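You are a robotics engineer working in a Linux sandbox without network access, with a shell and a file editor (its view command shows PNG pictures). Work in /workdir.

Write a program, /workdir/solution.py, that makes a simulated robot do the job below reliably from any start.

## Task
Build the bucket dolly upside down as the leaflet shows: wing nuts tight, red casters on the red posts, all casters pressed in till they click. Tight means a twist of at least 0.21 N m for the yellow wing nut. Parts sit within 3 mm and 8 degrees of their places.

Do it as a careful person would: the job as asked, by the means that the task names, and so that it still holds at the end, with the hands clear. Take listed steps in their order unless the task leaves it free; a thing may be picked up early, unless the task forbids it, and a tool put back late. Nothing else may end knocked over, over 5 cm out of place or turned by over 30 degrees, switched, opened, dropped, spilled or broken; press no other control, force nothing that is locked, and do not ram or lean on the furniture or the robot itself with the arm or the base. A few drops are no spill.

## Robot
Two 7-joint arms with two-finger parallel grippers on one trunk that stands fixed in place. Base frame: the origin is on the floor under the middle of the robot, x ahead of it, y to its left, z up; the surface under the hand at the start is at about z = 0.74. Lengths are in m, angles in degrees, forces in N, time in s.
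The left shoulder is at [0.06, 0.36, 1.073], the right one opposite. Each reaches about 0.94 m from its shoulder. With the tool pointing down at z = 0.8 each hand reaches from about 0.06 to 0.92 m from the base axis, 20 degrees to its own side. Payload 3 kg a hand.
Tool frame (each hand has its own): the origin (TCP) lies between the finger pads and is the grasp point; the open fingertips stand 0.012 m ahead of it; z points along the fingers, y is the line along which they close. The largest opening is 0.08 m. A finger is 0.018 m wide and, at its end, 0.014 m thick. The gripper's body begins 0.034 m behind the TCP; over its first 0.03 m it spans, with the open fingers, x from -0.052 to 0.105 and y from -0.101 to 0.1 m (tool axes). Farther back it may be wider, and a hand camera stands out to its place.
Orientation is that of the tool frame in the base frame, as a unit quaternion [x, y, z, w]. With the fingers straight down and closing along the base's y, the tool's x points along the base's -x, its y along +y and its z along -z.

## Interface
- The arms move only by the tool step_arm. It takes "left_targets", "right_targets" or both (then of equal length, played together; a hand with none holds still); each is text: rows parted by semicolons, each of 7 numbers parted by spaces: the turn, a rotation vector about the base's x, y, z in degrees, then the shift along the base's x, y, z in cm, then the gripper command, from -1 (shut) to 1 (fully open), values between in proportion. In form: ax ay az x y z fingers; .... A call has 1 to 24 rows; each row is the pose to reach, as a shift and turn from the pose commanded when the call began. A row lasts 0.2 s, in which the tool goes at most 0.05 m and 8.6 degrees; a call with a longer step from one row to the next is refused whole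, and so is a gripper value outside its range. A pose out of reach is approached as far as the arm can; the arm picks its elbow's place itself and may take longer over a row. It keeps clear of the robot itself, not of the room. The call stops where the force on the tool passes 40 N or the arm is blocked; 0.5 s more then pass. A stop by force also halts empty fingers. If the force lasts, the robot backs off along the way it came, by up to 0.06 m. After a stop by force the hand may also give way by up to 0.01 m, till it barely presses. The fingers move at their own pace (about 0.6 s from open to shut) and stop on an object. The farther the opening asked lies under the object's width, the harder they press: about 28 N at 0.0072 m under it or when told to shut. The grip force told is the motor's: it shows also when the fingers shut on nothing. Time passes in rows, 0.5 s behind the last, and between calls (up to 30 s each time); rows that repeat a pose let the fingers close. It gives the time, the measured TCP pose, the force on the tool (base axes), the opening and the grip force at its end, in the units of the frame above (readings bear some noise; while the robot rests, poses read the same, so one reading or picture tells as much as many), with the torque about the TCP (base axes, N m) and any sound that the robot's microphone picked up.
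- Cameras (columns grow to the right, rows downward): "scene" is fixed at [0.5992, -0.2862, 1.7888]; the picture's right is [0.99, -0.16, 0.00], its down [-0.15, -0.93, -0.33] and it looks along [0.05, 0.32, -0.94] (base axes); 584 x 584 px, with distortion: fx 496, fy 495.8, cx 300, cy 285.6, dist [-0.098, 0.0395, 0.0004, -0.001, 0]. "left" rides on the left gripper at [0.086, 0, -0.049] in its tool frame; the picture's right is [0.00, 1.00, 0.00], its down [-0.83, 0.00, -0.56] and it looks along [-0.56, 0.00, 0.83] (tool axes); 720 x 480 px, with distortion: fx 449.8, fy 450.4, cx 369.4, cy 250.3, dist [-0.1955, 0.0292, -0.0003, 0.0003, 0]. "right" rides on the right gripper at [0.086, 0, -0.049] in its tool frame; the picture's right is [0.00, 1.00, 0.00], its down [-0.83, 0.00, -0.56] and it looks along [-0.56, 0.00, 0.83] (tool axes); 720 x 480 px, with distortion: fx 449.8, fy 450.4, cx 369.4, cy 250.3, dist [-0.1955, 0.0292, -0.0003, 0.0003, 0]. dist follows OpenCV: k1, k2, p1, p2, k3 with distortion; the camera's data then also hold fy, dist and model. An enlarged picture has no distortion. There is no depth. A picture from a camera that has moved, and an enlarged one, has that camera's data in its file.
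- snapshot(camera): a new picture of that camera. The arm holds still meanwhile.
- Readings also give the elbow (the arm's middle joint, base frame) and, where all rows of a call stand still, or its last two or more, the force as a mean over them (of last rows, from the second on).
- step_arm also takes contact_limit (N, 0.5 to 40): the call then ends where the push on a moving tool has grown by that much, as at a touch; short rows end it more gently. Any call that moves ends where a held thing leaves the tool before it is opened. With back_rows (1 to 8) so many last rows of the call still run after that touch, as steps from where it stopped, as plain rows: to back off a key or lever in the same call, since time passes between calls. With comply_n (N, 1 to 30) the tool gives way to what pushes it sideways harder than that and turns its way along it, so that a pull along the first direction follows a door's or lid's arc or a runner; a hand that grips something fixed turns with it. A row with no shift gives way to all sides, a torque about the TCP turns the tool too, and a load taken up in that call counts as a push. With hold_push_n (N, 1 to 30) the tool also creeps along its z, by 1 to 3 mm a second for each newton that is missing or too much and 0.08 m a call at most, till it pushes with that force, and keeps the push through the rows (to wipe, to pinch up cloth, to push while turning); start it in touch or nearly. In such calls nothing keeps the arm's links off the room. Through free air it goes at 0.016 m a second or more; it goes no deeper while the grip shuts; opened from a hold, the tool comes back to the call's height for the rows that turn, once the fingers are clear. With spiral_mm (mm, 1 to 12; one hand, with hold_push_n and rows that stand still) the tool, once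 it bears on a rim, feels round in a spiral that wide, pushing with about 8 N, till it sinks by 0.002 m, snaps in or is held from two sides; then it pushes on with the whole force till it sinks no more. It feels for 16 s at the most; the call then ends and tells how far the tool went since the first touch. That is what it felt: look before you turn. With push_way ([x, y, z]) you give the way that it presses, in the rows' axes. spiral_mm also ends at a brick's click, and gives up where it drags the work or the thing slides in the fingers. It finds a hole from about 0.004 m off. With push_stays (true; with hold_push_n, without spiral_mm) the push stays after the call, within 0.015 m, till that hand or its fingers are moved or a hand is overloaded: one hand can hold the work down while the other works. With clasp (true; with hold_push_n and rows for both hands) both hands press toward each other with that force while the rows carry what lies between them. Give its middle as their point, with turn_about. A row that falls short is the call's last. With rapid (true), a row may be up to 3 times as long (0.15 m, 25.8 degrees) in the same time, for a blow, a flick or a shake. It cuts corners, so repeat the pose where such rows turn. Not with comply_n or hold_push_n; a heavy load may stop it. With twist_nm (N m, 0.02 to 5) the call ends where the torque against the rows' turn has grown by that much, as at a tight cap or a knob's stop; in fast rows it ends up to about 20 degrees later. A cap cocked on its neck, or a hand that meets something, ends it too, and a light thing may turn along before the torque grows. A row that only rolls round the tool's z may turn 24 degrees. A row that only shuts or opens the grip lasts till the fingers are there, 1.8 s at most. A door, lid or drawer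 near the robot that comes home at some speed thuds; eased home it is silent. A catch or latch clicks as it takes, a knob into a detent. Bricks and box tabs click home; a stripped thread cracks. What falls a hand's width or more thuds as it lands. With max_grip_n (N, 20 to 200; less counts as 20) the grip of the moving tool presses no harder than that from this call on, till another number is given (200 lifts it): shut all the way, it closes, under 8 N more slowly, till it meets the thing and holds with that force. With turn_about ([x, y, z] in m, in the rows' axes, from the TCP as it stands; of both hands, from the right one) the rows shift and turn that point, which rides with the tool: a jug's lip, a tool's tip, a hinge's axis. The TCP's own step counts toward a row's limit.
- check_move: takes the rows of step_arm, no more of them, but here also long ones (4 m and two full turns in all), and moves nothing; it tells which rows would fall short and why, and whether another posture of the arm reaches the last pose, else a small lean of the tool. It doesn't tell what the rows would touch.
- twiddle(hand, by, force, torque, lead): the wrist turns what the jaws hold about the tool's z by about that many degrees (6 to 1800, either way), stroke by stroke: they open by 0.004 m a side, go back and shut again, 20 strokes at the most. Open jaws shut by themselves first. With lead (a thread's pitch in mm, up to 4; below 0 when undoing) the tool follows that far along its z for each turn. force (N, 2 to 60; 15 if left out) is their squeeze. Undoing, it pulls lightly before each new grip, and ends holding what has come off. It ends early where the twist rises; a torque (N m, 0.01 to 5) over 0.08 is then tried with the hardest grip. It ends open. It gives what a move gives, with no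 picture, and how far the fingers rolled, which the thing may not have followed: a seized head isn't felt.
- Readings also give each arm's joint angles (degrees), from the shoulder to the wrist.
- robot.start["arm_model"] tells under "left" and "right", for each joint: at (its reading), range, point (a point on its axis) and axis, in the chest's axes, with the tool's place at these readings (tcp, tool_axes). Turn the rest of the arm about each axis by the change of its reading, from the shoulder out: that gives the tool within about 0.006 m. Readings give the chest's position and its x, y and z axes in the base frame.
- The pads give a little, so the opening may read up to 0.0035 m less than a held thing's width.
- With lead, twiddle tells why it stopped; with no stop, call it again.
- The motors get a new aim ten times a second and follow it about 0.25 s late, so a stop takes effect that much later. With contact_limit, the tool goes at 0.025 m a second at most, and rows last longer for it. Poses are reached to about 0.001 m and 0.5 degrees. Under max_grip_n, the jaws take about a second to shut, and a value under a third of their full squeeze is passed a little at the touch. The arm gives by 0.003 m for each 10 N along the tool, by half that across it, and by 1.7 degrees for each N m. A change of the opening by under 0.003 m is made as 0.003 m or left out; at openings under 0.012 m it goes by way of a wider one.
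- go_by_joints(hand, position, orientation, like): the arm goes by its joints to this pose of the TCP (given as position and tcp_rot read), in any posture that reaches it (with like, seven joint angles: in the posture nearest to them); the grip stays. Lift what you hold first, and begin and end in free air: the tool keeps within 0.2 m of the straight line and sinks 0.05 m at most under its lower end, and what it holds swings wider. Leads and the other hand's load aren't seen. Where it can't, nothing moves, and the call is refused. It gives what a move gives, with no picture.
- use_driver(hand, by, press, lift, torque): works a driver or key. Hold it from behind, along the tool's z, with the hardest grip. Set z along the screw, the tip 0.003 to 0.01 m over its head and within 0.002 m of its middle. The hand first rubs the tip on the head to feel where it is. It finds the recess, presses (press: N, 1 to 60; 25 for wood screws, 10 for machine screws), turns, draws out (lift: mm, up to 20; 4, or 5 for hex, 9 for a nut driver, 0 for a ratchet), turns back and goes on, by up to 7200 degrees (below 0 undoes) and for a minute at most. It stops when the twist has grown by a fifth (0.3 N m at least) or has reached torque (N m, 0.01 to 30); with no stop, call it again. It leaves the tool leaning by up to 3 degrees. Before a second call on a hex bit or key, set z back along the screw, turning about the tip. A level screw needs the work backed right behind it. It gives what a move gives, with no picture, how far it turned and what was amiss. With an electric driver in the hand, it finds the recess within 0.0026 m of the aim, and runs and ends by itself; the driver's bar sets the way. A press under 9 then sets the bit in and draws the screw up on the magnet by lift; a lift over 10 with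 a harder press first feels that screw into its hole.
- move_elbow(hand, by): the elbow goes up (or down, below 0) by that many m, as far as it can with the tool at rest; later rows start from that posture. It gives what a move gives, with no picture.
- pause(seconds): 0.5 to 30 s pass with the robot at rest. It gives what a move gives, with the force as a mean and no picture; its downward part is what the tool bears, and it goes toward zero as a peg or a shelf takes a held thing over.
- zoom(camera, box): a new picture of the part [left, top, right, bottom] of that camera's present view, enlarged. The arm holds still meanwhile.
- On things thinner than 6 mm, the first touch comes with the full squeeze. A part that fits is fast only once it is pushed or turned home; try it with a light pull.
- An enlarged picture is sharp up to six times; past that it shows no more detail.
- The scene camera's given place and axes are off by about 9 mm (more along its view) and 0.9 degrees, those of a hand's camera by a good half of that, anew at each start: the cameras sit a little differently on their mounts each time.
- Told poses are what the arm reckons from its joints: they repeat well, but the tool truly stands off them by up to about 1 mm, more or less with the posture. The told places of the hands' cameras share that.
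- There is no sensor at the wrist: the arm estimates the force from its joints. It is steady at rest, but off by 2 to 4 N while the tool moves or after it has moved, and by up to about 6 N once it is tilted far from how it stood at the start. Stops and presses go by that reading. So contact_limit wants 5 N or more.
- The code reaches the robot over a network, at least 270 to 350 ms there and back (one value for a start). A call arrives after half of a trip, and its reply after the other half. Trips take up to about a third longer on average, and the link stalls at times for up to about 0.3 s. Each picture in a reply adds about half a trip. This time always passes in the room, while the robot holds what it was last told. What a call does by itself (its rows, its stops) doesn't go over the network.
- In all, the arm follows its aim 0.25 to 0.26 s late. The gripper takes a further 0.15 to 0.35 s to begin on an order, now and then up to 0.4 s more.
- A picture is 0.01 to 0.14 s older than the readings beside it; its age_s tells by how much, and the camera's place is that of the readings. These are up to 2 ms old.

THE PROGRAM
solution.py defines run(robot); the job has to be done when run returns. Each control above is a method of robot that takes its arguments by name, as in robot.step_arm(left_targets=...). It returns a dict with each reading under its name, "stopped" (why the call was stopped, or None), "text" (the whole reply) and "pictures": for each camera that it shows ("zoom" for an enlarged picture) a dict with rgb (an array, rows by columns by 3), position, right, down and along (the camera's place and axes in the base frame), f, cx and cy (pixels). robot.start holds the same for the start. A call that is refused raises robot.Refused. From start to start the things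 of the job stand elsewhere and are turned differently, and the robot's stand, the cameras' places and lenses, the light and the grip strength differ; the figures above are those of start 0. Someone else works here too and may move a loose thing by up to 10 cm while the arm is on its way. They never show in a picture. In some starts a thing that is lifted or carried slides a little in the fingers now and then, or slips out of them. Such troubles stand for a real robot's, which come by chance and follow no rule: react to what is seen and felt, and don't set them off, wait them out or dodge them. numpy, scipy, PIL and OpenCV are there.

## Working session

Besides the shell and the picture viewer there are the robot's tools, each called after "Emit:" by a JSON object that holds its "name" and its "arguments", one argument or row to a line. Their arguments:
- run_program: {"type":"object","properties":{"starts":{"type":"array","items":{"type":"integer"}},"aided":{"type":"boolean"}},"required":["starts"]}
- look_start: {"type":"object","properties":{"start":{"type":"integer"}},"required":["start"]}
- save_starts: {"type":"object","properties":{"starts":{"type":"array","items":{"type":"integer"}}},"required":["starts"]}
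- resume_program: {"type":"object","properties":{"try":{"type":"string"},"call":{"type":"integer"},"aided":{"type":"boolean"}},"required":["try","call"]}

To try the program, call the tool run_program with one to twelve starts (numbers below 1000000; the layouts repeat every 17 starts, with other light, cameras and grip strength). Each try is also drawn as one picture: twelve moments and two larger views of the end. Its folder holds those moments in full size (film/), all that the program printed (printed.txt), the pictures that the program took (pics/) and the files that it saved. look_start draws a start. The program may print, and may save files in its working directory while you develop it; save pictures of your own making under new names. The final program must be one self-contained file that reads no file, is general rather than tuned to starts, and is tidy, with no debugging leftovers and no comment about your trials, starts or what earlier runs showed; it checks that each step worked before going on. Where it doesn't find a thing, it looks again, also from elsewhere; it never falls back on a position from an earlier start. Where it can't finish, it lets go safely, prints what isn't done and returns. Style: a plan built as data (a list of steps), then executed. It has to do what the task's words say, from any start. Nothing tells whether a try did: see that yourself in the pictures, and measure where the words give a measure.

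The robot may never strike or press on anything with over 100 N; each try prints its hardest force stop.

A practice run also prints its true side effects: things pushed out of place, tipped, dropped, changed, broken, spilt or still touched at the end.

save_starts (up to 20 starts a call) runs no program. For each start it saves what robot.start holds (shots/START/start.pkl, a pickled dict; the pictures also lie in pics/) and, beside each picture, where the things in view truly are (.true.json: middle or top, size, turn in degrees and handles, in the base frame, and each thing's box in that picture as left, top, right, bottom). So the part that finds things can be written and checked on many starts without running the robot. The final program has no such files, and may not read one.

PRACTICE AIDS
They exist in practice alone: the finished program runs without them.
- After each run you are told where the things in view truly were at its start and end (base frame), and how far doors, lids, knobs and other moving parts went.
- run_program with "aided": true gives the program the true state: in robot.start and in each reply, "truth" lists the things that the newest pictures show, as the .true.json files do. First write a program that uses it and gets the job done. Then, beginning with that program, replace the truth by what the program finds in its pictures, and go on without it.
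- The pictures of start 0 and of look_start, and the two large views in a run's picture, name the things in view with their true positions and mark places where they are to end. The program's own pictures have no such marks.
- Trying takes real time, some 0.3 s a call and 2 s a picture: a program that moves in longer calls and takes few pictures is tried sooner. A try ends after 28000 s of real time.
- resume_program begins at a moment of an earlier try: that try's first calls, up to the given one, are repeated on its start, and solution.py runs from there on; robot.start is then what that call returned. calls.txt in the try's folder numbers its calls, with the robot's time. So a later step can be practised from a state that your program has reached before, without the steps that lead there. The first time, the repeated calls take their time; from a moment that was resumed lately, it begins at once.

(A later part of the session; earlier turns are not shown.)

```bash
cd /workdir; cat src/e_*.py src/f_*.py
```

```text
# ---------------------------------------------------------------- fitting shapes to the edges in pictures

Edges = namedtuple("Edges", "view index normal found weight in_frame")


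def find_edges(view, shape, at, reach):
    """Looks across each visible edge of the shape, within reach (m), for its match in the picture."""
    index, outward = shape.seen_edges(apply(inverse(at), view.eye))
    points = apply(at, shape.points[index])
    pixels = view.pixels(points)
    keep = view.inside(pixels, 3)
    in_frame = keep.sum()
    keep[keep] = view.shows(points[keep])
    if keep.sum() < 8:
        return None
    index, outward, points, pixels = index[keep], outward[keep], points[keep], pixels[keep]
    step = view.pixels(points + 0.2 * MM * shape.along[index] @ at[:3, :3].T) - pixels
    along = unit(step)
    normal = np.c_[along[:, 1], -along[:, 0]]
    off = np.sum((view.pixels(points + 0.2 * MM * outward @ at[:3, :3].T) - pixels) * normal, axis=1)
    normal[off < 0] *= -1
    size = view.pixel_size(points.mean(axis=0))
    span = float(np.clip(reach / size, 1.6, 40))
    offsets = np.arange(-int(span) - 3, int(span) + 4)
    line = pixels[:, None] + offsets[None, :, None] * normal[:, None]
    profile = sum(sample(view.smooth, line + k * along[:, None]) for k in (-1.5, 0, 1.5)) / 3
    change = np.linalg.norm(profile[:, 2:] - profile[:, :-2], axis=2)
    strength = change / (0.5 * profile[:, 1:-1].mean(axis=2) + 60)
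    peak = (change[:, 1:-1] >= change[:, :-2]) & (change[:, 1:-1] > change[:, 2:])
    middle = offsets[2:-2]
    own = nearest(view.colours, line[:, :-4])[np.arange(len(index)), :, shape.colour[index]]
    fitting = np.where(outward.any(axis=1)[:, None], 0.35 + 0.65 * own, 1.0)
    merit = peak * np.sqrt(strength[:, 1:-1]) * fitting * np.exp(-0.5 * (middle / (0.7 * span)) ** 2)
    row, best = np.arange(len(index)), merit.argmax(axis=1)
    before, top, after = (change[row, best + k] for k in range(3))
    fine = np.clip(0.5 * (before - after) / np.minimum(before - 2 * top + after, -1e-6), -0.5, 0.5)
    weight = peak[row, best] * np.clip((strength[row, best + 1] - 0.03) / 0.12, 0, 1) * fitting[row, best]
    foreshortening = np.clip(np.linalg.norm(step, axis=1) * size / (0.2 * MM), 0, 1)
    return Edges(view, index, normal, pixels + (middle[best] + fine)[:, None] * normal,
                 np.c_[weight * foreshortening, foreshortening], in_frame)


def edge_misses(edges, points, at):
    """Pixels from each model edge to its match, and their slopes for moves of the thing and of the camera."""
    view = edges.view
    to_camera = inverse(view.place) @ at
    local = apply(to_camera, points)
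    pixels = view.pixels_of_local(local)
    slope = np.stack([np.sum((view.pixels_of_local(local + 1e-5 * axis) - pixels) * edges.normal, axis=1)
                      for axis in np.eye(3)], axis=1) / 1e-5
    own = slope @ to_camera[:3, :3]
    return (np.sum((edges.found - pixels) * edges.normal, axis=1),
            np.c_[np.cross(points, own), own], -np.c_[np.cross(local, slope), slope])


def spread(turn_degrees, shift_mm):
    """How far a pose may be off, about and along each axis."""
    return np.r_[np.radians(turn_degrees) * np.ones(3), np.asarray(shift_mm) * MM * np.ones(3)]


UPRIGHT = spread((0.02, 0.02, 60), 50)
FIXED = spread(0.005, 0.01)
ARM_ERROR = spread(0.06, 0.3)
MOUNT_ERROR = spread(0.8, 8)


def fit(shape, at, views, reaches, doubt, axes=None, calibrate=None):
    """Moves the shape onto the edges in the views; with calibrate, that camera's mount is fitted too.

    The doubt holds for the shape's middle, in the given axes (else the base frame's)."""
    frame = expected = pose(axes, apply(at, shape.middle))
    within = inverse(frame) @ at
    points = apply(within, shape.points)
    prior = np.r_[doubt, MOUNT_ERROR] ** -2.0
    for reach in reaches:
        matches = [e for e in (find_edges(v, shape, frame @ within, reach * MM) for v in views) if e is not None]
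        for _ in range(3):
            normal = np.diag(prior)
            pull = -prior * np.r_[six_of(inverse(expected) @ frame), six_of(calibrate.mount if calibrate else pose())]
            for edges in matches:
                miss, by_thing, by_camera = edge_misses(edges, points[edges.index], frame)
                scale = max(0.8, 0.35 * reach * MM / edges.view.pixel_size(frame[:3, 3]))
                weight = edges.weight[:, 0] / (1 + (miss / scale) ** 2) ** 2 / (2 * scale) ** 2
                slopes = np.c_[by_thing, by_camera * (edges.view.camera is calibrate), by_camera]
                h, g = slopes.T @ (slopes * weight[:, None]), slopes.T @ (weight * miss)
                gain = h[:12, 12:] @ np.linalg.inv(h[12:, 12:] + np.diag(edges.view.camera.shake ** -2.0))
                normal += h[:12, :12] - gain @ h[12:, :12]
                pull += g[:12] - gain @ g[12:]
            step = np.linalg.solve(normal, pull)
            frame = frame @ small_motion(step[:6])
            if calibrate:
                calibrate.mount = calibrate.mount @ small_motion(step[6:])
    return frame @ within


def reconcile(shape, poses, views):
    """From a thing's pose as each view of one camera alone gives it, finds that camera's mount and the one true pose."""
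    points, camera = evenly(shape.points, 30), views[0].camera
    pixels = np.array([view.pixels(apply(at, points)) for at, view in zip(poses, views)])

    def placed(values):
        camera.mount = small_motion(values[:6] * MOUNT_ERROR)
        return shift(*values[6:9] * MM) @ poses[0] @ spin(Z, values[9])

    def misses(values):
        at = placed(values)
        return np.r_[(np.array([view.pixels(apply(at, points)) for view in views]) - pixels).ravel() / 3, values[:6]]

    return placed(optimize.least_squares(misses, np.zeros(10)).x)


def edge_tally(shape, at, view, tolerance=0.6):
    """How many of the shape's edge points the picture shows within the tolerance (mm), should show, and frames."""
    size = view.pixel_size(at[:3, 3])
    limit = max(0.9, tolerance * MM / size)
    edges = find_edges(view, shape, at, 2 * limit * size)
    if edges is None:
        return 0.0, 0.0, 0
    miss = edge_misses(edges, shape.points[edges.index], at)[0]
    met = np.minimum(2 * edges.weight[:, 0], edges.weight[:, 1]) * np.exp(-0.5 * (miss / limit) ** 2)
    return met.sum(), edges.weight[:, 1].sum(), edges.in_frame


def match_quality(shape, at, view, tolerance=0.6):
    met, due, framed = edge_tally(shape, at, view, tolerance)
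    return met / max(due, 0.4 * framed) if max(due, 0.4 * framed) > 15 else 0.0


# ---------------------------------------------------------------- searching a picture for a shape

class Grid:
    """Square cells on a level, indexed by x and y."""

    def __init__(self, low, high, step):
        self.low, self.step = np.array(low[:2], float), step
        self.size = tuple(np.ceil((np.array(high[:2]) - self.low) / step).astype(int) + 1)

    def cells(self, points):
        index = np.rint((points[..., :2] - self.low) / self.step).astype(int)
        return np.clip(index[..., 0], 0, self.size[0] - 1), np.clip(index[..., 1], 0, self.size[1] - 1)

    def points(self, height):
        x, y = np.meshgrid(*(self.low[k] + self.step * np.arange(self.size[k]) for k in (0, 1)), indexing="ij")
        return np.dstack([x, y, np.full(x.shape, height)])

    def disc(self, radius):
        return cv2.getStructuringElement(cv2.MORPH_ELLIPSE, (2 * int(round(radius / self.step)) + 1,) * 2)


TABLE = 0.74
ROOM = Grid((0.2, -0.95), (1.3, 0.95), 2 * MM)
SLANTS = 8


def edge_responses(picture):
    """For each of SLANTS directions, how well an edge that runs that way shows at or beside each cell."""
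    slopes = [cv2.Sobel(picture, cv2.CV_32F, *order, scale=0.25) for order in ((0, 1), (1, 0))]
    strongest = np.argmax(slopes[0] ** 2 + slopes[1] ** 2, axis=2)[..., None]
    dx, dy = (np.take_along_axis(slope, strongest, axis=2)[..., 0] for slope in slopes)
    strength = np.clip((np.hypot(dx, dy) / (0.5 * picture.mean(axis=2) + 60) - 0.03) / 0.14, 0, 1)
    across = np.arctan2(dy, dx)
    sharp = [np.float32(strength * np.sin(across - np.pi * k / SLANTS) ** 4) for k in range(SLANTS)]
    return np.array([0.5 * (s + cv2.dilate(s, np.ones((3, 3)))) for s in sharp])


def on_plane(points, eye, level):
    return eye + (points - eye) * ((level - eye[2]) / (points[..., 2:] - eye[2]))


def templates(shape, rotations, cores, eye, level, grid):
    """For the shape at each pose, which map to read at which cell beside its core's: edges, then faces."""
    lines = np.argmax(np.einsum("tij,ti->tj", rotations, eye - cores) @ SIGHT_LINES.T, axis=1)
    used, which = np.unique(lines, return_inverse=True)
    edge, along, face, colour = (np.array(column)[which] for column in zip(*(shape.sight(k) for k in used)))
    turned = rotations.transpose(0, 2, 1)
    edge, face = ((points - shape.core) @ turned + cores[:, None] for points in (edge, face))
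    run = on_plane(edge + MM * along @ turned, eye, level) - on_plane(edge, eye, level)
    slant = np.rint(np.arctan2(run[..., 1], run[..., 0]) * SLANTS / np.pi).astype(int) % SLANTS
    centre = on_plane(cores[:1], eye, level)

    def flat_index(layer, points):
        offset = np.rint((on_plane(points, eye, level) - centre) / grid.step).astype(int)
        return (layer * grid.size[0] + offset[..., 0]) * grid.size[1] + offset[..., 1]

    return flat_index(slant, edge), flat_index(SLANTS + colour, face)


def grouped(cells, side):
    """The cells' indices, square by square."""
    squares = (cells // max(side, 4)) @ (10000, 1)
    return [np.flatnonzero(squares == square) for square in np.unique(squares)]


def candidates(view, shape, rests, floor, centre, span, free, table, count):
    """The likeliest poses of the shape within span of the centre, resting on the floor in one of these ways.

    Its core must lie on a free cell of the room, and what shows beside the table counts for little."""
    step = float(np.clip(shape.radius / 25, MM, 4 * MM))
    rotations = np.array([turn(Z, yaw) @ rest for rest, period in rests
                          for yaw in np.arange(0, period, np.degrees(3 * step / shape.radius))])
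    heights = floor - ((shape.corners - shape.core) @ rotations[:, 2].T).min(axis=0)
    level, border = float(np.median(heights)), 2.5 * shape.radius
    grid = Grid(centre - span - border, centre + span + border, step)
    points = grid.points(level)
    pixels = view.pixels(points)
    framed = view.inside(pixels) * (0.3 + 0.7 * table[ROOM.cells(on_plane(points, view.eye, TABLE))])
    blur = max(0.4 * step / view.pixel_size(centre), 0.1)
    picture = sample(cv2.GaussianBlur(view.smooth, (0, 0), blur), pixels)
    maps = np.float32(np.vstack([edge_responses(picture), nearest(view.colours, pixels).transpose(2, 0, 1)]) * framed)
    window = (int(0.6 * shape.radius / step),) * 2
    likely = ((cv2.blur(maps[SLANTS + shape.solids[0].colour], window) > 0.3) & (free[ROOM.cells(points)] > 0)
              & (cv2.blur(maps[:SLANTS].max(axis=0), (2 * window[0],) * 2) > 0.06)
              & (np.abs(points - centre)[..., :2].max(axis=2) < span))
    cells = np.argwhere(likely)
    if len(rotations) > 400:
        cells = cells[cells.sum(axis=1) % 2 == 0]
    scored = []
    for patch in grouped(cells, 0.07 * length(view.eye - centre) / step):
        spots, flat = points[tuple(cells[patch].T)], cells[patch] @ (grid.size[1], 1)
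        cores = on_plane(spots.mean(axis=0), view.eye, heights[:, None])
        edges, faces = (sum(maps.take(column[:, None] + flat, mode="clip") for column in index.T) / index.shape[1]
                        for index in templates(shape, rotations, cores, view.eye, level, grid))
        scores = edges * (0.2 + 0.8 * faces)
        for part in grouped(cells[patch], shape.radius / step):
            for best in np.argsort(-scores[:, part].max(axis=1))[:20]:
                k = part[scores[best, part].argmax()]
                scored.append((scores[best, k], on_plane(spots[k], view.eye, heights[best]), rotations[best]))
    chosen = []
    for _, core, rotation in sorted(scored, key=lambda entry: -entry[0]):
        at = pose(rotation, core - rotation @ shape.core)
        near = [p for p in chosen if length(apply(p, shape.core) - core) < 0.4 * shape.radius]
        if len(near) < 4 and all(turn_between(p, at) > 25 for p in near):
            chosen.append(at)
        if len(chosen) == count:
            break
    return chosen


def sight_of(shape, at, view):
    return shape.sight(int(np.argmax(SIGHT_LINES @ (apply(inverse(at), view.eye) - shape.middle))))


def colour_match(shape, at, view):
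    """How much the shape's faces have their own colours in the picture."""
    sight = sight_of(shape, at, view)
    points = apply(at, sight.face)
    pixels = view.pixels(points)
    keep = view.inside(pixels) & view.shows(points)
    return float(nearest(view.colours, pixels)[keep, sight.colour[keep]].mean()) if keep.sum() > 2 else 0.8


def likeness(shape, at, view):
    return match_quality(shape, at, view) * min(1.0, 0.3 + colour_match(shape, at, view))
```

```bash
cd /workdir; cat src/g_*.py
```

```text
# ---------------------------------------------------------------- the arms

class Trouble(Exception):
    """Something went wrong that another attempt may mend."""


CAMERA_IN_TOOL = pose(np.array([Y, unit([-0.8273, 0, -0.5619]), unit([-0.5619, 0, 0.8273])]).T, (0.086, 0, -0.0488))
UPPER_ARM, FOREARM, FOREARM_KINK, WRIST_OFFSET, WRIST_TO_TOOL = 0.3266, 0.3928, np.radians(12.1), 0.088, 0.207
TWIST_MIDDLE, TWIST_RANGE = -45.0, 158.0
WIDEST = 0.08
ROW_SHIFT, ROW_TURN, ROW_ROLL, MOST_ROWS = 0.045, 8.0, 22.6, 21

FINGER = Shape([prism([(0, -34), (27, -34), (27, -24), (14, 12), (0, 12)], -9.5, 9.5, "grey", pose(np.array([Y, Z, X]).T))], 10)

Posture = namedtuple("Posture", "wrist forearm hinge slack bend twist")


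def pointing(yaw, lean=(0.0, 0.0)):
    """The tool turned by yaw about the vertical, then leant by so many degrees toward x and y."""
    return turn((lean[1], -lean[0], 0), 1) @ turn(Z, yaw) @ DOWN


def yaw_and_lean(tool):
    z = tool[:3, 2]
    return heading(aligning(z, -Z) @ -tool[:3, 0]), unit(z[:2]) * angle_between(z, -Z)


def straight(start, goal, stride=ROW_SHIFT):
    """Poses a row apart that lead from start to goal."""
    count = int(np.ceil(max(length(goal[:3, 3] - start[:3, 3]) / stride, turn_between(start, goal) / ROW_TURN, 1)))
    return [blend(start, goal, (k + 1) / count) for k in range(count)]


def near(a, b, distance, degrees):
    return length(a[:3, 3] - b[:3, 3]) < distance and turn_between(a, b) < degrees


class Camera:
    def __init__(self, name, shake):
        self.name, self.shake = name, shake
        self.mount = np.eye(4)

    def take(self, robot, box=None):
        if box is None:
            return View(robot.snapshot(camera=self.name)["pictures"][self.name], self)
        return View(robot.zoom(camera=self.name, box=[int(v) for v in box])["pictures"]["zoom"], self)


class Arm:
    def __init__(self, robot, name):
        self.robot, self.name = robot, name
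        self.side = 1 if name == "left" else -1
        self.shoulder = np.array([0.06, 0.36 * self.side, 1.073])
        self.parking = pose(pointing(50 * self.side), (0.3, 0.65 * self.side, 1.08))
        self.camera = Camera(name, ARM_ERROR)
        self.snaps = 0
        self.note(robot.start)
        self.opening = WIDEST
        self.parked_joints = None

    def note(self, reply):
        self.pose = pose(Rotation.from_quat(reply[self.name + "_tcp_rot"]).as_matrix(), reply[self.name + "_position"])
        self.measured = self.pose
        self.width = reply[self.name + "_width"]
        self.squeeze = reply[self.name + "_gripper_force"]
        self.force = np.array(reply[self.name + "_ft_force"])
        self.joints = np.array(reply[self.name + "_joint angles"])
        self.snaps += any(sound in str(reply.get("heard", "")) for sound in ("snap", "click"))

    def posture(self, tools, swivel=0.0):
        """With the elbow up or swivelled aside: the wrist's place and axes, the reach to spare, the wrist's bend and twist."""
        x, z = tools[..., :3, 0], tools[..., :3, 2]
        flange = tools[..., :3, 3] - WRIST_TO_TOOL * z
        forearm = unit(flange - self.shoulder)
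        for _ in range(5):
            ahead = unit(forearm - np.sum(forearm * z, axis=-1, keepdims=True) * z)
            wrist = flange - WRIST_OFFSET * ahead
            span = np.linalg.norm(wrist - self.shoulder, axis=-1, keepdims=True)
            along = (wrist - self.shoulder) / span
            cosine = (FOREARM ** 2 + span ** 2 - UPPER_ARM ** 2) / (2 * FOREARM * span)
            dip = np.arccos(np.clip(cosine, -1, 1)) + FOREARM_KINK
            up = unit(Z - along[..., 2:] * along)
            if swivel:
                up = np.cos(swivel) * up + np.sin(swivel) * np.cross(along, up)
            forearm = np.cos(dip) * along - np.sin(dip) * up
        bend = np.degrees(np.arcsin(np.clip(np.sum(forearm * ahead, axis=-1), -1, 1)))
        outward = np.sum(ahead * unit((flange - self.shoulder) * (1, 1, 0)), axis=-1)
        twist = self.side * np.degrees(np.arctan2(np.sum(np.cross(ahead, x) * z, axis=-1), -np.sum(ahead * x, axis=-1)))
        return Posture(wrist, forearm, np.cross(ahead, z), UPPER_ARM + FOREARM - span[..., 0],
                       np.where(outward > -0.2, bend, -bend), wrapped(twist - TWIST_MIDDLE))

    def reaches(self, tools, spare=0.0):
        posture = self.posture(tools)
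        return ((posture.slack > (3 + spare) * MM) & (posture.bend > 10 + 2 * spare)
                & (np.abs(posture.twist) < TWIST_RANGE - 2 * spare))

    def inward(self, point):
        return unit((self.shoulder - point) * (1, 1, 0))

    def raised(self, tool, height):
        """The tool at that height or above, drawn in as far as the reach demands."""
        if height <= tool[2, 3]:
            return tool
        tool = shift(z=height - tool[2, 3]) @ tool
        return shift(*max(0.0, 1.2 * (4 * MM - self.posture(tool).slack)) * self.inward(tool[:3, 3])) @ tool

    def fingers(self):
        """The fingers as shapes that hide things from the camera."""
        return [(FINGER, self.pose @ spin(Z, angle) @ shift(y=self.width / 2)) for angle in (0, 180)]

    @staticmethod
    def rows_text(steps):
        return "; ".join(" ".join(f"{v:.4f}" for v in (*rotation, *(100 * np.asarray(move)), 2 * opening / WIDEST - 1))
                         for rotation, move, opening in steps)

    def steps_to(self, poses):
        return [(Rotation.from_matrix(p[:3, :3] @ self.pose[:3, :3].T).as_rotvec(degrees=True),
                 p[:3, 3] - self.pose[:3, 3], self.opening) for p in poses]

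    def play(self, steps, **options):
        """Runs rows of (turn, shift, opening); tells whether a limit that was asked for ended them."""
        rotation, move, opening = steps[-1]
        aim = pose(turn(rotation, 1) @ self.pose[:3, :3], self.pose[:3, 3] + move)
        reply = self.robot.step_arm(**{self.name + "_targets": self.rows_text(steps)}, **options)
        self.note(reply)
        self.opening = opening
        stopped = reply["stopped"] or ""
        if "out of reach" in reply["text"]:
            raise Trouble(f"the {self.name} arm fell short")
        if stopped and "asked" not in stopped and "twist_nm" not in options:
            raise Trouble(stopped)
        if not stopped and "hold_push_n" not in options and near(self.pose, aim, 2.5 * MM, 2):
            self.pose = aim
        return bool(stopped)

    def follow(self, poses):
        """Goes along the poses through free air, and makes sure that it got there."""
        for part in np.array_split(np.array(poses), int(np.ceil(len(poses) / MOST_ROWS))):
            rows = [row for a, b in zip([self.pose, *part], part) for row in ([b] if near(a, b, 0.0495, 8.5) else straight(a, b))]
            if len(rows) > MOST_ROWS + 3:
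                self.follow(rows)
            else:
                self.play(self.steps_to(rows))
            if not near(self.pose, part[-1], 0.012, 5):
                raise Trouble(f"the {self.name} hand was held up")

    def home_in(self, goal):
        """Makes up for what the last move missed."""
        self.pose = self.measured
        if not near(self.pose, goal, 0.5 * MM, 0.5):
            self.go(goal)

    def go(self, goal, stride=ROW_SHIFT):
        self.follow(straight(self.pose, goal, stride))

    def go_by_joints(self, goal, like=None):
        options = {} if like is None else {"like": [float(angle) for angle in like]}
        self.note(self.robot.go_by_joints(hand=self.name, position=goal[:3, 3].tolist(),
                                          orientation=Rotation.from_matrix(goal[:3, :3]).as_quat().tolist(), **options))

    def feel(self, goal, limit=8.0):
        """Goes to the goal until it meets something; tells how far short it stayed."""
        for _ in range(5):
            before = length(goal[:3, 3] - self.pose[:3, 3])
            if not self.play(self.steps_to(straight(self.pose, goal, max(0.005, before / MOST_ROWS))), contact_limit=limit):
                return 0.0
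            left = length(goal[:3, 3] - self.pose[:3, 3])
            if left < 1.2 * MM or before - left < 1.5 * MM:
                break
        return left

    def grip(self, opening):
        self.play([(np.zeros(3), np.zeros(3), float(np.clip(opening, 0, WIDEST)))])

    @staticmethod
    def roll_steps(start, end, opening, rise=(0.0, 0.0), rate=ROW_ROLL):
        """Rows that turn the upright tool from one angle and height to another."""
        shares = np.linspace(0, 1, int(np.ceil(abs(end - start) / rate + 1e-6)) + 1)[1:]
        return [((start + k * (end - start)) * Z, (rise[0] + k * (rise[1] - rise[0])) * Z, opening) for k in shares]

    def look(self):
        view = self.camera.take(self.robot)
        self.pose = view.told @ inverse(CAMERA_IN_TOOL)
        return view

    def facing(self, point, distance, yaw, lean=(0.0, 0.0)):
        """The tool pose at which the hand's camera looks at the point from that far."""
        rotation = pointing(yaw, lean)
        return pose(rotation, point - rotation @ (distance * CAMERA_IN_TOOL[:3, 2] + CAMERA_IN_TOOL[:3, 3]))

    def swings(self, start, goal):
        """Ways from start to goal for which the arm's joints suffice: direct or drawn in, either way round."""
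        (yaw, lean), (last_yaw, last_lean) = yaw_and_lean(start), yaw_and_lean(goal)
        short = wrapped(last_yaw - yaw)
        for swing, drawn_in in itertools.product((short, short - np.copysign(360, short)), (0, 0.03, 0.06, 0.15)):
            way = goal[:3, 3] - start[:3, 3]
            count = int(np.ceil(max((length(way) + 2 * drawn_in) / ROW_SHIFT,
                                    np.hypot(swing, length(last_lean - lean)) / ROW_TURN, 1)))
            poses = []
            for share in np.linspace(0, 1, count + 1):
                at, bulge = start[:3, 3] + share * way, np.sin(np.pi * share)
                at = at + drawn_in * bulge * self.inward(at)
                leaning = (lean + share * (last_lean - lean)) * (1 - bulge * min(drawn_in / 0.1, 1))
                poses.append(pose(pointing(yaw + share * swing, leaning), at))
            if count == 1 or self.reaches(np.array(poses[1:-1]), -2).all():
                yield np.array(poses)
```

```bash
cd /workdir; cat src/h_*.py
```

```text
# ---------------------------------------------------------------- what is on the table

WORK_MIDDLE = np.array([0.75, 0.0, TABLE])
ON_TABLE = [(np.eye(3), 360)]
SEEN, SURE = 0.42, 0.62
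COARSE = (6, 5, 4, 3, 2.5, 2, 1.5, 1.2, 1)
FINE = (2, 1.5, 1.2, 1, 0.8)

Scan = namedtuple("Scan", "view centre span hand")


class Thing:
    def __init__(self, kind, at):
        self.kind, self.shape, self.at = kind, SHAPES[kind], at
        self.misses = 0

    @property
    def core(self):
        return apply(self.at, self.shape.core)

    def floor_under(self, point):
        """The height of this thing's core solid if the point lies over it, else of the table."""
        solid = self.shape.solids[0]
        local = np.r_[apply(inverse(self.at), point)[:2], self.shape.core[2]]
        return TABLE + solid.rings[..., 2].max() * np.all(solid.normals @ local < solid.offsets)

    def stamp(self, heights):
        """Raises a map of heights to this thing's top."""
        for solid in self.shape.solids:
            corners = apply(self.at, solid.rings.reshape(-1, 3))
            (x0, y0), (x1, y1) = ROOM.cells(corners.min(axis=0)), ROOM.cells(corners.max(axis=0))
            cells = np.dstack(np.mgrid[x0:x1 + 1, y0:y1 + 1]) * ROOM.step + ROOM.low
            normals = solid.normals @ self.at[:3, :3].T
            rise = np.where(np.abs(normals[:, 2]) < 1e-6, 1e-6, normals[:, 2])
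            z = (solid.offsets + normals @ self.at[:3, 3] - cells @ normals[:, :2].T) / rise
            top, bottom = z[..., rise > 0].min(axis=2), z[..., rise < 0].max(axis=2)
            patch = heights[x0:x1 + 1, y0:y1 + 1]
            np.maximum(patch, np.where(top > bottom, top, 0), out=patch)

    def outline(self, view):
        """The cells of the table that the thing covers in the picture."""
        mask = np.zeros(ROOM.size, np.uint8)
        for solid in self.shape.solids:
            x, y = ROOM.cells(on_plane(apply(self.at, solid.rings.reshape(-1, 3)), view.eye, TABLE))
            cv2.fillConvexPoly(mask, cv2.convexHull(np.int32(np.c_[y, x])), 1)
        return mask


class Seated(Thing):
    """A part that goes where the base goes."""

    def __init__(self, kind, at, base):
        self.base = base
        super().__init__(kind, at)

    @property
    def at(self):
        return self.base.at @ self.on_base

    @at.setter
    def at(self, at):
        self.on_base = inverse(self.base.at) @ at


def distance_inside(mask):
    return cv2.distanceTransform(np.uint8(mask), cv2.DIST_L2, 5) * ROOM.step


def slid_to(at, point, eye, height):
    """The pose moved along the line of sight till that point of it has the height."""
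    return shift(*(on_plane(point, eye, height) - point)) @ at


def doubt_of(at):
    return spread((1, 1, 15), (6, 6, 0.7)) if tilt(at) < 6 else spread(12, (8, 8, 5))


def find_base(view, centre, span, like=np.eye(4)):
    """The base's pose in a picture, told apart from its turned likenesses by the red posts, else by a former pose."""
    shape, anywhere = SHAPES["base"], np.ones(ROOM.size, np.uint8)
    view.blockers = []
    found = [fit(shape, at, [view], (10, 8, 6, 4, 3, 3), UPRIGHT)
             for at in candidates(view, shape, ON_TABLE, TABLE, centre, span, anywhere, anywhere, 3)]
    at = max(found, key=lambda p: likeness(shape, p, view), default=None)
    if at is None or likeness(shape, at, view) < 0.3:
        return None
    rim = np.array([15 * MM * toward(angle) + height * Z for angle in ANY_TURN for height in (0.045, 0.055, POST_TOP)])

    def evidence(turned):
        pixels = view.pixels(np.vstack([apply(turned @ post, rim) for post, colour in zip(POSTS, POST_COLOURS) if colour == "red"]))
        red = nearest(view.colours, pixels)[:, COLOURS.index("red")]
        return np.mean((red - 0.15) * view.inside(pixels)) - turn_between(turned, like) / 3600

    return max((at @ spin(Z, 72 * k) for k in range(5)), key=evidence)


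def share_in_sight(thing, view):
    """How much of the thing lies in the picture with no blocker before it."""
    points = apply(thing.at, sight_of(thing.shape, thing.at, view).face)
    ahead = (points - view.eye) @ view.place[:3, 2] > 0.03
    return float(np.mean(ahead & view.inside(view.pixels(points)) & view.shows(points)))


def overlap(a, b):
    return any(np.mean(one.shape.depth(apply(inverse(one.at) @ other.at, evenly(other.shape.points, 80))) > -MM) > 0.2
               or length(one.core - other.core) < 0.012 for one, other in ((a, b), (b, a)))


class World:
    def __init__(self):
        self.base = None
        self.trays, self.loose, self.phantoms = [], [], []
        self.built = {}
        self.table = self.bulky = self.ground = None

    def parts(self):
        return self.loose + list(self.built.values())

    def things(self):
        return [self.base] + self.trays + self.parts()

    def missing(self, kind):
        return KINDS[kind].count - sum(part.kind == kind for part in self.parts())

    def open_seats(self, kind):
        return [seat for seat in SEATS if seat.kind == kind and seat not in self.built
                and (seat not in BENEATH or BENEATH[seat] in self.built)]

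    def forget(self, part):
        if part in self.loose:
            self.loose.remove(part)
        for seat in [seat for seat, seated in self.built.items() if seated is part]:
            del self.built[seat]

    def floor_at(self, point):
        return max(thing.floor_under(point) for thing in [self.base] + self.trays)

    def heights(self, without=()):
        """The height of everything but the given things, cell by cell."""
        heights = self.ground.copy()
        for thing in self.things():
            if thing not in without:
                thing.stamp(heights)
        return heights

    def holders(self):
        """The cups and fitted sockets that take a caster's stem, with the thing that each is on."""
        cups = [(seat, tray) for tray in self.trays if tray.kind == "caster tray" for seat in CUP_SEATS]
        return cups + [(seat, self.base) for seat in self.open_seats("red caster") + self.open_seats("grey caster")]

    def block_view(self, view, point, radius, hand=()):
        """Tells the view what may hide a thing of that radius at the point; the thing itself doesn't."""
        view.blockers = list(hand)
        for thing in self.things():
            away = thing.core - point
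            aside = length(np.cross(away, unit(view.eye - point)))
            if length(away) > 3 * MM and aside < radius + 1.3 * thing.shape.radius:
                view.blockers.append((thing.shape, thing.at))

    def map_table(self, view):
        """Finds the table top by the colour round the base; tells which of its cells show something else."""
        points = ROOM.points(TABLE)
        pixels = view.pixels(points)
        r, g, b = np.log(sample(view.smooth, pixels) + 10).transpose(2, 0, 1)
        tint = np.dstack([r - g, b - g])
        away = np.linalg.norm(points - self.base.at[:3, 3], axis=2)
        ring = tint[(away > 0.13) & (away < 0.2) & (nearest(view.colours, pixels).max(axis=2) < 0.5)]
        bare = (np.abs(tint - np.median(ring, axis=0)) < (0.1, 0.12)).all(axis=2) & view.inside(pixels)
        bare = cv2.morphologyEx(np.uint8(bare), cv2.MORPH_OPEN, ROOM.disc(6 * MM))
        labels = ndimage.label(bare | (cv2.dilate(self.base.outline(view), ROOM.disc(0.02)) & (away < 0.125)))[0]
        sizes = np.bincount(labels.ravel()) * ROOM.step ** 2
        near = np.unique(labels[(away < 0.3) & (labels > 0)])
        top = np.isin(labels, near[sizes[near] > 0.01])
        self.table = np.zeros(ROOM.size, np.uint8)
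        cv2.fillConvexPoly(self.table, cv2.convexHull(cv2.findNonZero(np.uint8(top))), 1)
        return self.table & ~bare & 1

    def map_ground(self, view, covered):
        """Gives a height to the bulky things that aren't of the kit, and to all that lies beyond the table."""
        for thing in self.things():
            covered = covered & ~cv2.dilate(thing.outline(view), ROOM.disc(8 * MM)) & 1
        bulky = cv2.dilate(cv2.morphologyEx(covered, cv2.MORPH_OPEN, ROOM.disc(0.035)), ROOM.disc(0.03)) & covered
        paper = nearest(view.colours, view.pixels(ROOM.points(TABLE)))[..., COLOURS.index("white")]
        labels, count = ndimage.label(bulky)
        tops = np.r_[0, np.where(ndimage.mean(paper, labels, range(1, count + 1)) > 0.25, 0.35, 0.07)]
        near_side = np.maximum.accumulate(self.table[::-1], axis=0)[::-1]
        beyond = np.clip(1.6 * (distance_inside(1 - near_side) - 0.05), 0, 0.2)
        self.bulky = bulky
        self.ground = np.float32(TABLE + beyond + np.minimum(0.01 + 3 * distance_inside(bulky), tops[labels]))

    def settle_tray(self, tray, view, reaches):
        """Fits the tray whichever way round suits the picture; tells how well."""
        starts = [tray.at @ shift(*5 * MM * way) for way in (0 * X, X, -X, Y, -Y)] + [tray.at @ spin(Z, 180)]
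        options = [fit(tray.shape, at, [view], reaches, spread((0.02, 0.02, 3), (8, 8, 0.3))) for at in starts]
        qualities = [match_quality(tray.shape, at, view, 1.0) - 0.015 * (k > 0) for k, at in enumerate(options)]
        if max(qualities) > 0.3:
            tray.at = options[int(np.argmax(qualities))]
        return max(qualities)

    def find_trays(self, view):
        self.trays = []
        inner = distance_inside(self.table) > 0.03
        for kind in ("socket tray", "caster tray"):
            view.blockers = []
            trays = [Thing(kind, at) for at in candidates(view, SHAPES[kind], [(np.eye(3), 180)], TABLE, WORK_MIDDLE, 0.6,
                                                          inner, self.table, 2)]
            qualities = [self.settle_tray(tray, view, (6, 4, 3, 3)) for tray in trays]
            if max(qualities, default=0) > 0.3:
                self.trays.append(trays[int(np.argmax(qualities))])

    def map_room(self, view):
        """Maps the table, the trays and what else stands there; tells which cells of the table are covered."""
        covered = self.map_table(view)
        self.find_trays(view)
        self.map_ground(view, covered)
        return covered

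    def settle(self, kind, at, view, hand=()):
        """A part's rough pose, set on what bears it and fitted to the picture; and how well it fits."""
        shape = SHAPES[kind]
        core = apply(at, shape.core)
        if tilt(at) < 6 and kind.endswith("caster"):
            stands = [anchor.at @ seat.at @ shift(z=seat.rests_at) for seat, anchor in self.holders()]
            options = [(slid_to(at, at[:3, 3], view.eye, stand[2, 3]), stand) for stand in stands]
            at = next((p for p, stand in options if length(p[:3, 3] - stand[:3, 3]) < 0.012), at)
        else:
            above = core[2] - apply(at, shape.corners)[:, 2].min()
            at = slid_to(at, core, view.eye, self.floor_at(core) + above)
        self.block_view(view, apply(at, shape.core), shape.radius, hand)
        view.blockers = [(s, p) for s, p in view.blockers if s is not shape or length(apply(p, s.core) - core) > 0.012]
        at = fit(shape, at, [view], COARSE, doubt_of(at))
        return likeness(shape, at, view), at

    def sightings(self, kind, scan, wanted, rests):
        """What may be parts of a kind that aren't known yet, each with how well it fits the picture."""
        shape = SHAPES[kind]
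        free = cv2.erode(self.table, ROOM.disc(4 * MM)) & ~cv2.erode(self.bulky, ROOM.disc(0.03)) & 1
        for part in self.parts():
            free &= ~cv2.erode(part.outline(scan.view), ROOM.disc(2 * MM))
        rough = candidates(scan.view, shape, rests, scan.centre[2], scan.centre, scan.span, free, self.table,
                           3 + wanted * (2 if len(rests) == 1 else 5))
        return [(quality, Thing(kind, at)) for quality, at in (self.settle(kind, at, scan.view, scan.hand) for at in rough)]

    def distinct(self, sightings, least):
        """The best sightings that overlap neither each other nor a known part; those once disproved count for less."""
        def credit(sighting):
            return sighting[0] - 0.2 * sum(length(sighting[1].core - ghost.core) < 0.01 and ghost.kind == sighting[1].kind
                                           for ghost in self.phantoms)
        chosen = []
        for sighting in sorted(sightings, key=credit, reverse=True):
            if credit(sighting) > least and not any(overlap(sighting[1], other) for other in self.parts() + chosen):
                chosen.append(sighting[1])
        return chosen

    def seek(self, kind, scans, wanted, found=(), enough=SURE):
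        """Adds up to so many parts of a kind from the scans, trying their usual ways to lie before the rare ones."""
        found = list(found)
        for (rests, doubt), scan in itertools.product(((KINDS[kind].rests, 0), (KINDS[kind].tumbled, 0.08)), scans):
            if len(self.distinct(found, enough)) < wanted:
                found += [(quality - doubt, part) for quality, part in self.sightings(kind, scan, wanted, rests)]
        added = self.distinct(found, SEEN)[:wanted]
        self.loose += added
        return added

    def look_in_seat(self, seat, view, hand=()):
        """Notes a part in an open seat if the picture shows one there, whichever way it is turned."""
        shape, home = SHAPES[seat.kind], self.base.at @ seat.at
        self.block_view(view, apply(home, shape.core), shape.radius, hand)
        starts = [home @ shift(z=height) @ spin(Z, angle) for angle in seat.turns for height in {0, seat.rests_at}]
        starts = sorted(starts, key=lambda at: -match_quality(shape, at, view, 1.5))[:3]
        quality, at = max(((likeness(shape, at, view), at) for at in
                           (fit(shape, at, [view], COARSE[3:], spread((1, 1, 15), 1)) for at in starts)), key=lambda pair: pair[0])
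        if quality > SEEN and self.sits(seat, at):
            self.built[seat] = Seated(seat.kind, at, self.base)

    def refit(self, thing, view, hand=()):
        """Fits a known thing anew to a close picture; tells how well it shows there."""
        self.block_view(view, thing.core, thing.shape.radius, hand)
        if thing in self.trays:
            return self.settle_tray(thing, view, (4, 3, 2, 1.5))
        doubt = spread((0.02, 0.02, 2), (5, 5, 1)) if thing is self.base else doubt_of(thing.at)
        attempts = [(0, FINE, doubt, 0), (0, COARSE, doubt, 0)] + [(0, COARSE, spread(12, 8), 0.06)] * (thing is not self.base)
        attempts += [(angle, COARSE, doubt, 0.03) for angle in ((-1.5, 1.5, -3.5, 3.5) if thing is self.base else (-20, 20, -40, 40))]
        quality, best = 0.0, thing.at
        for k, (angle, reaches, doubt, handicap) in enumerate(attempts):
            if k < 2 or quality < 0.76:
                at = fit(thing.shape, pose(turn(Z, angle) @ thing.at[:3, :3], thing.at[:3, 3]), [view], reaches, doubt)
                quality, best = max((quality, best), (likeness(thing.shape, at, view) - handicap, at), key=lambda pair: pair[0])
        if quality > SEEN:
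            thing.at = best
        return quality

    def pin_base(self, seat, view, hand):
        """Shifts the base to where the socket under a caster's seat shows in a close picture; tells whether it shows."""
        if seat not in CASTER_SEATS:
            return False
        shape, home = SHAPES["socket"], self.base.at @ BENEATH[seat].at
        self.block_view(view, apply(home, shape.core), shape.radius, hand)
        at = fit(shape, home, [view], COARSE, spread(0.02, (3, 3, 1)))
        if likeness(shape, at, view) < SURE:
            return False
        self.base.at = shift(*(at - home)[:3, 3]) @ self.base.at
        return True

    def in_sight(self, thing, view, hand=()):
        self.block_view(view, thing.core, thing.shape.radius, hand)
        return share_in_sight(thing, view)

    def review(self, view, hand):
        """Fits anew all that a close picture shows well; tells how well each fits."""
        view.blockers = list(hand)
        shown = [thing for thing in [self.base] + self.trays + self.loose
                 if share_in_sight(thing, view) > (0.7 if thing in self.loose else 0.1 if thing is self.base else 0.3)]
        return {thing: self.refit(thing, view, hand) for thing in shown}

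    def sits(self, seat, at):
        """Whether a part at this pose is in the seat, pressed or screwed home or not yet."""
        local = inverse(self.base.at @ seat.at) @ at
        askew = min(abs(wrapped(heading(local[:3, 0]) - angle)) for angle in seat.turns) if seat in BRACE_SEATS else 0
        return (length(local[:2, 3]) < 3.2 * MM and -2 * MM < local[2, 3] < seat.rests_at + 2.2 * MM
                and tilt(local) < (15 if seat in NUT_SEATS else 6) and askew < 5)
```

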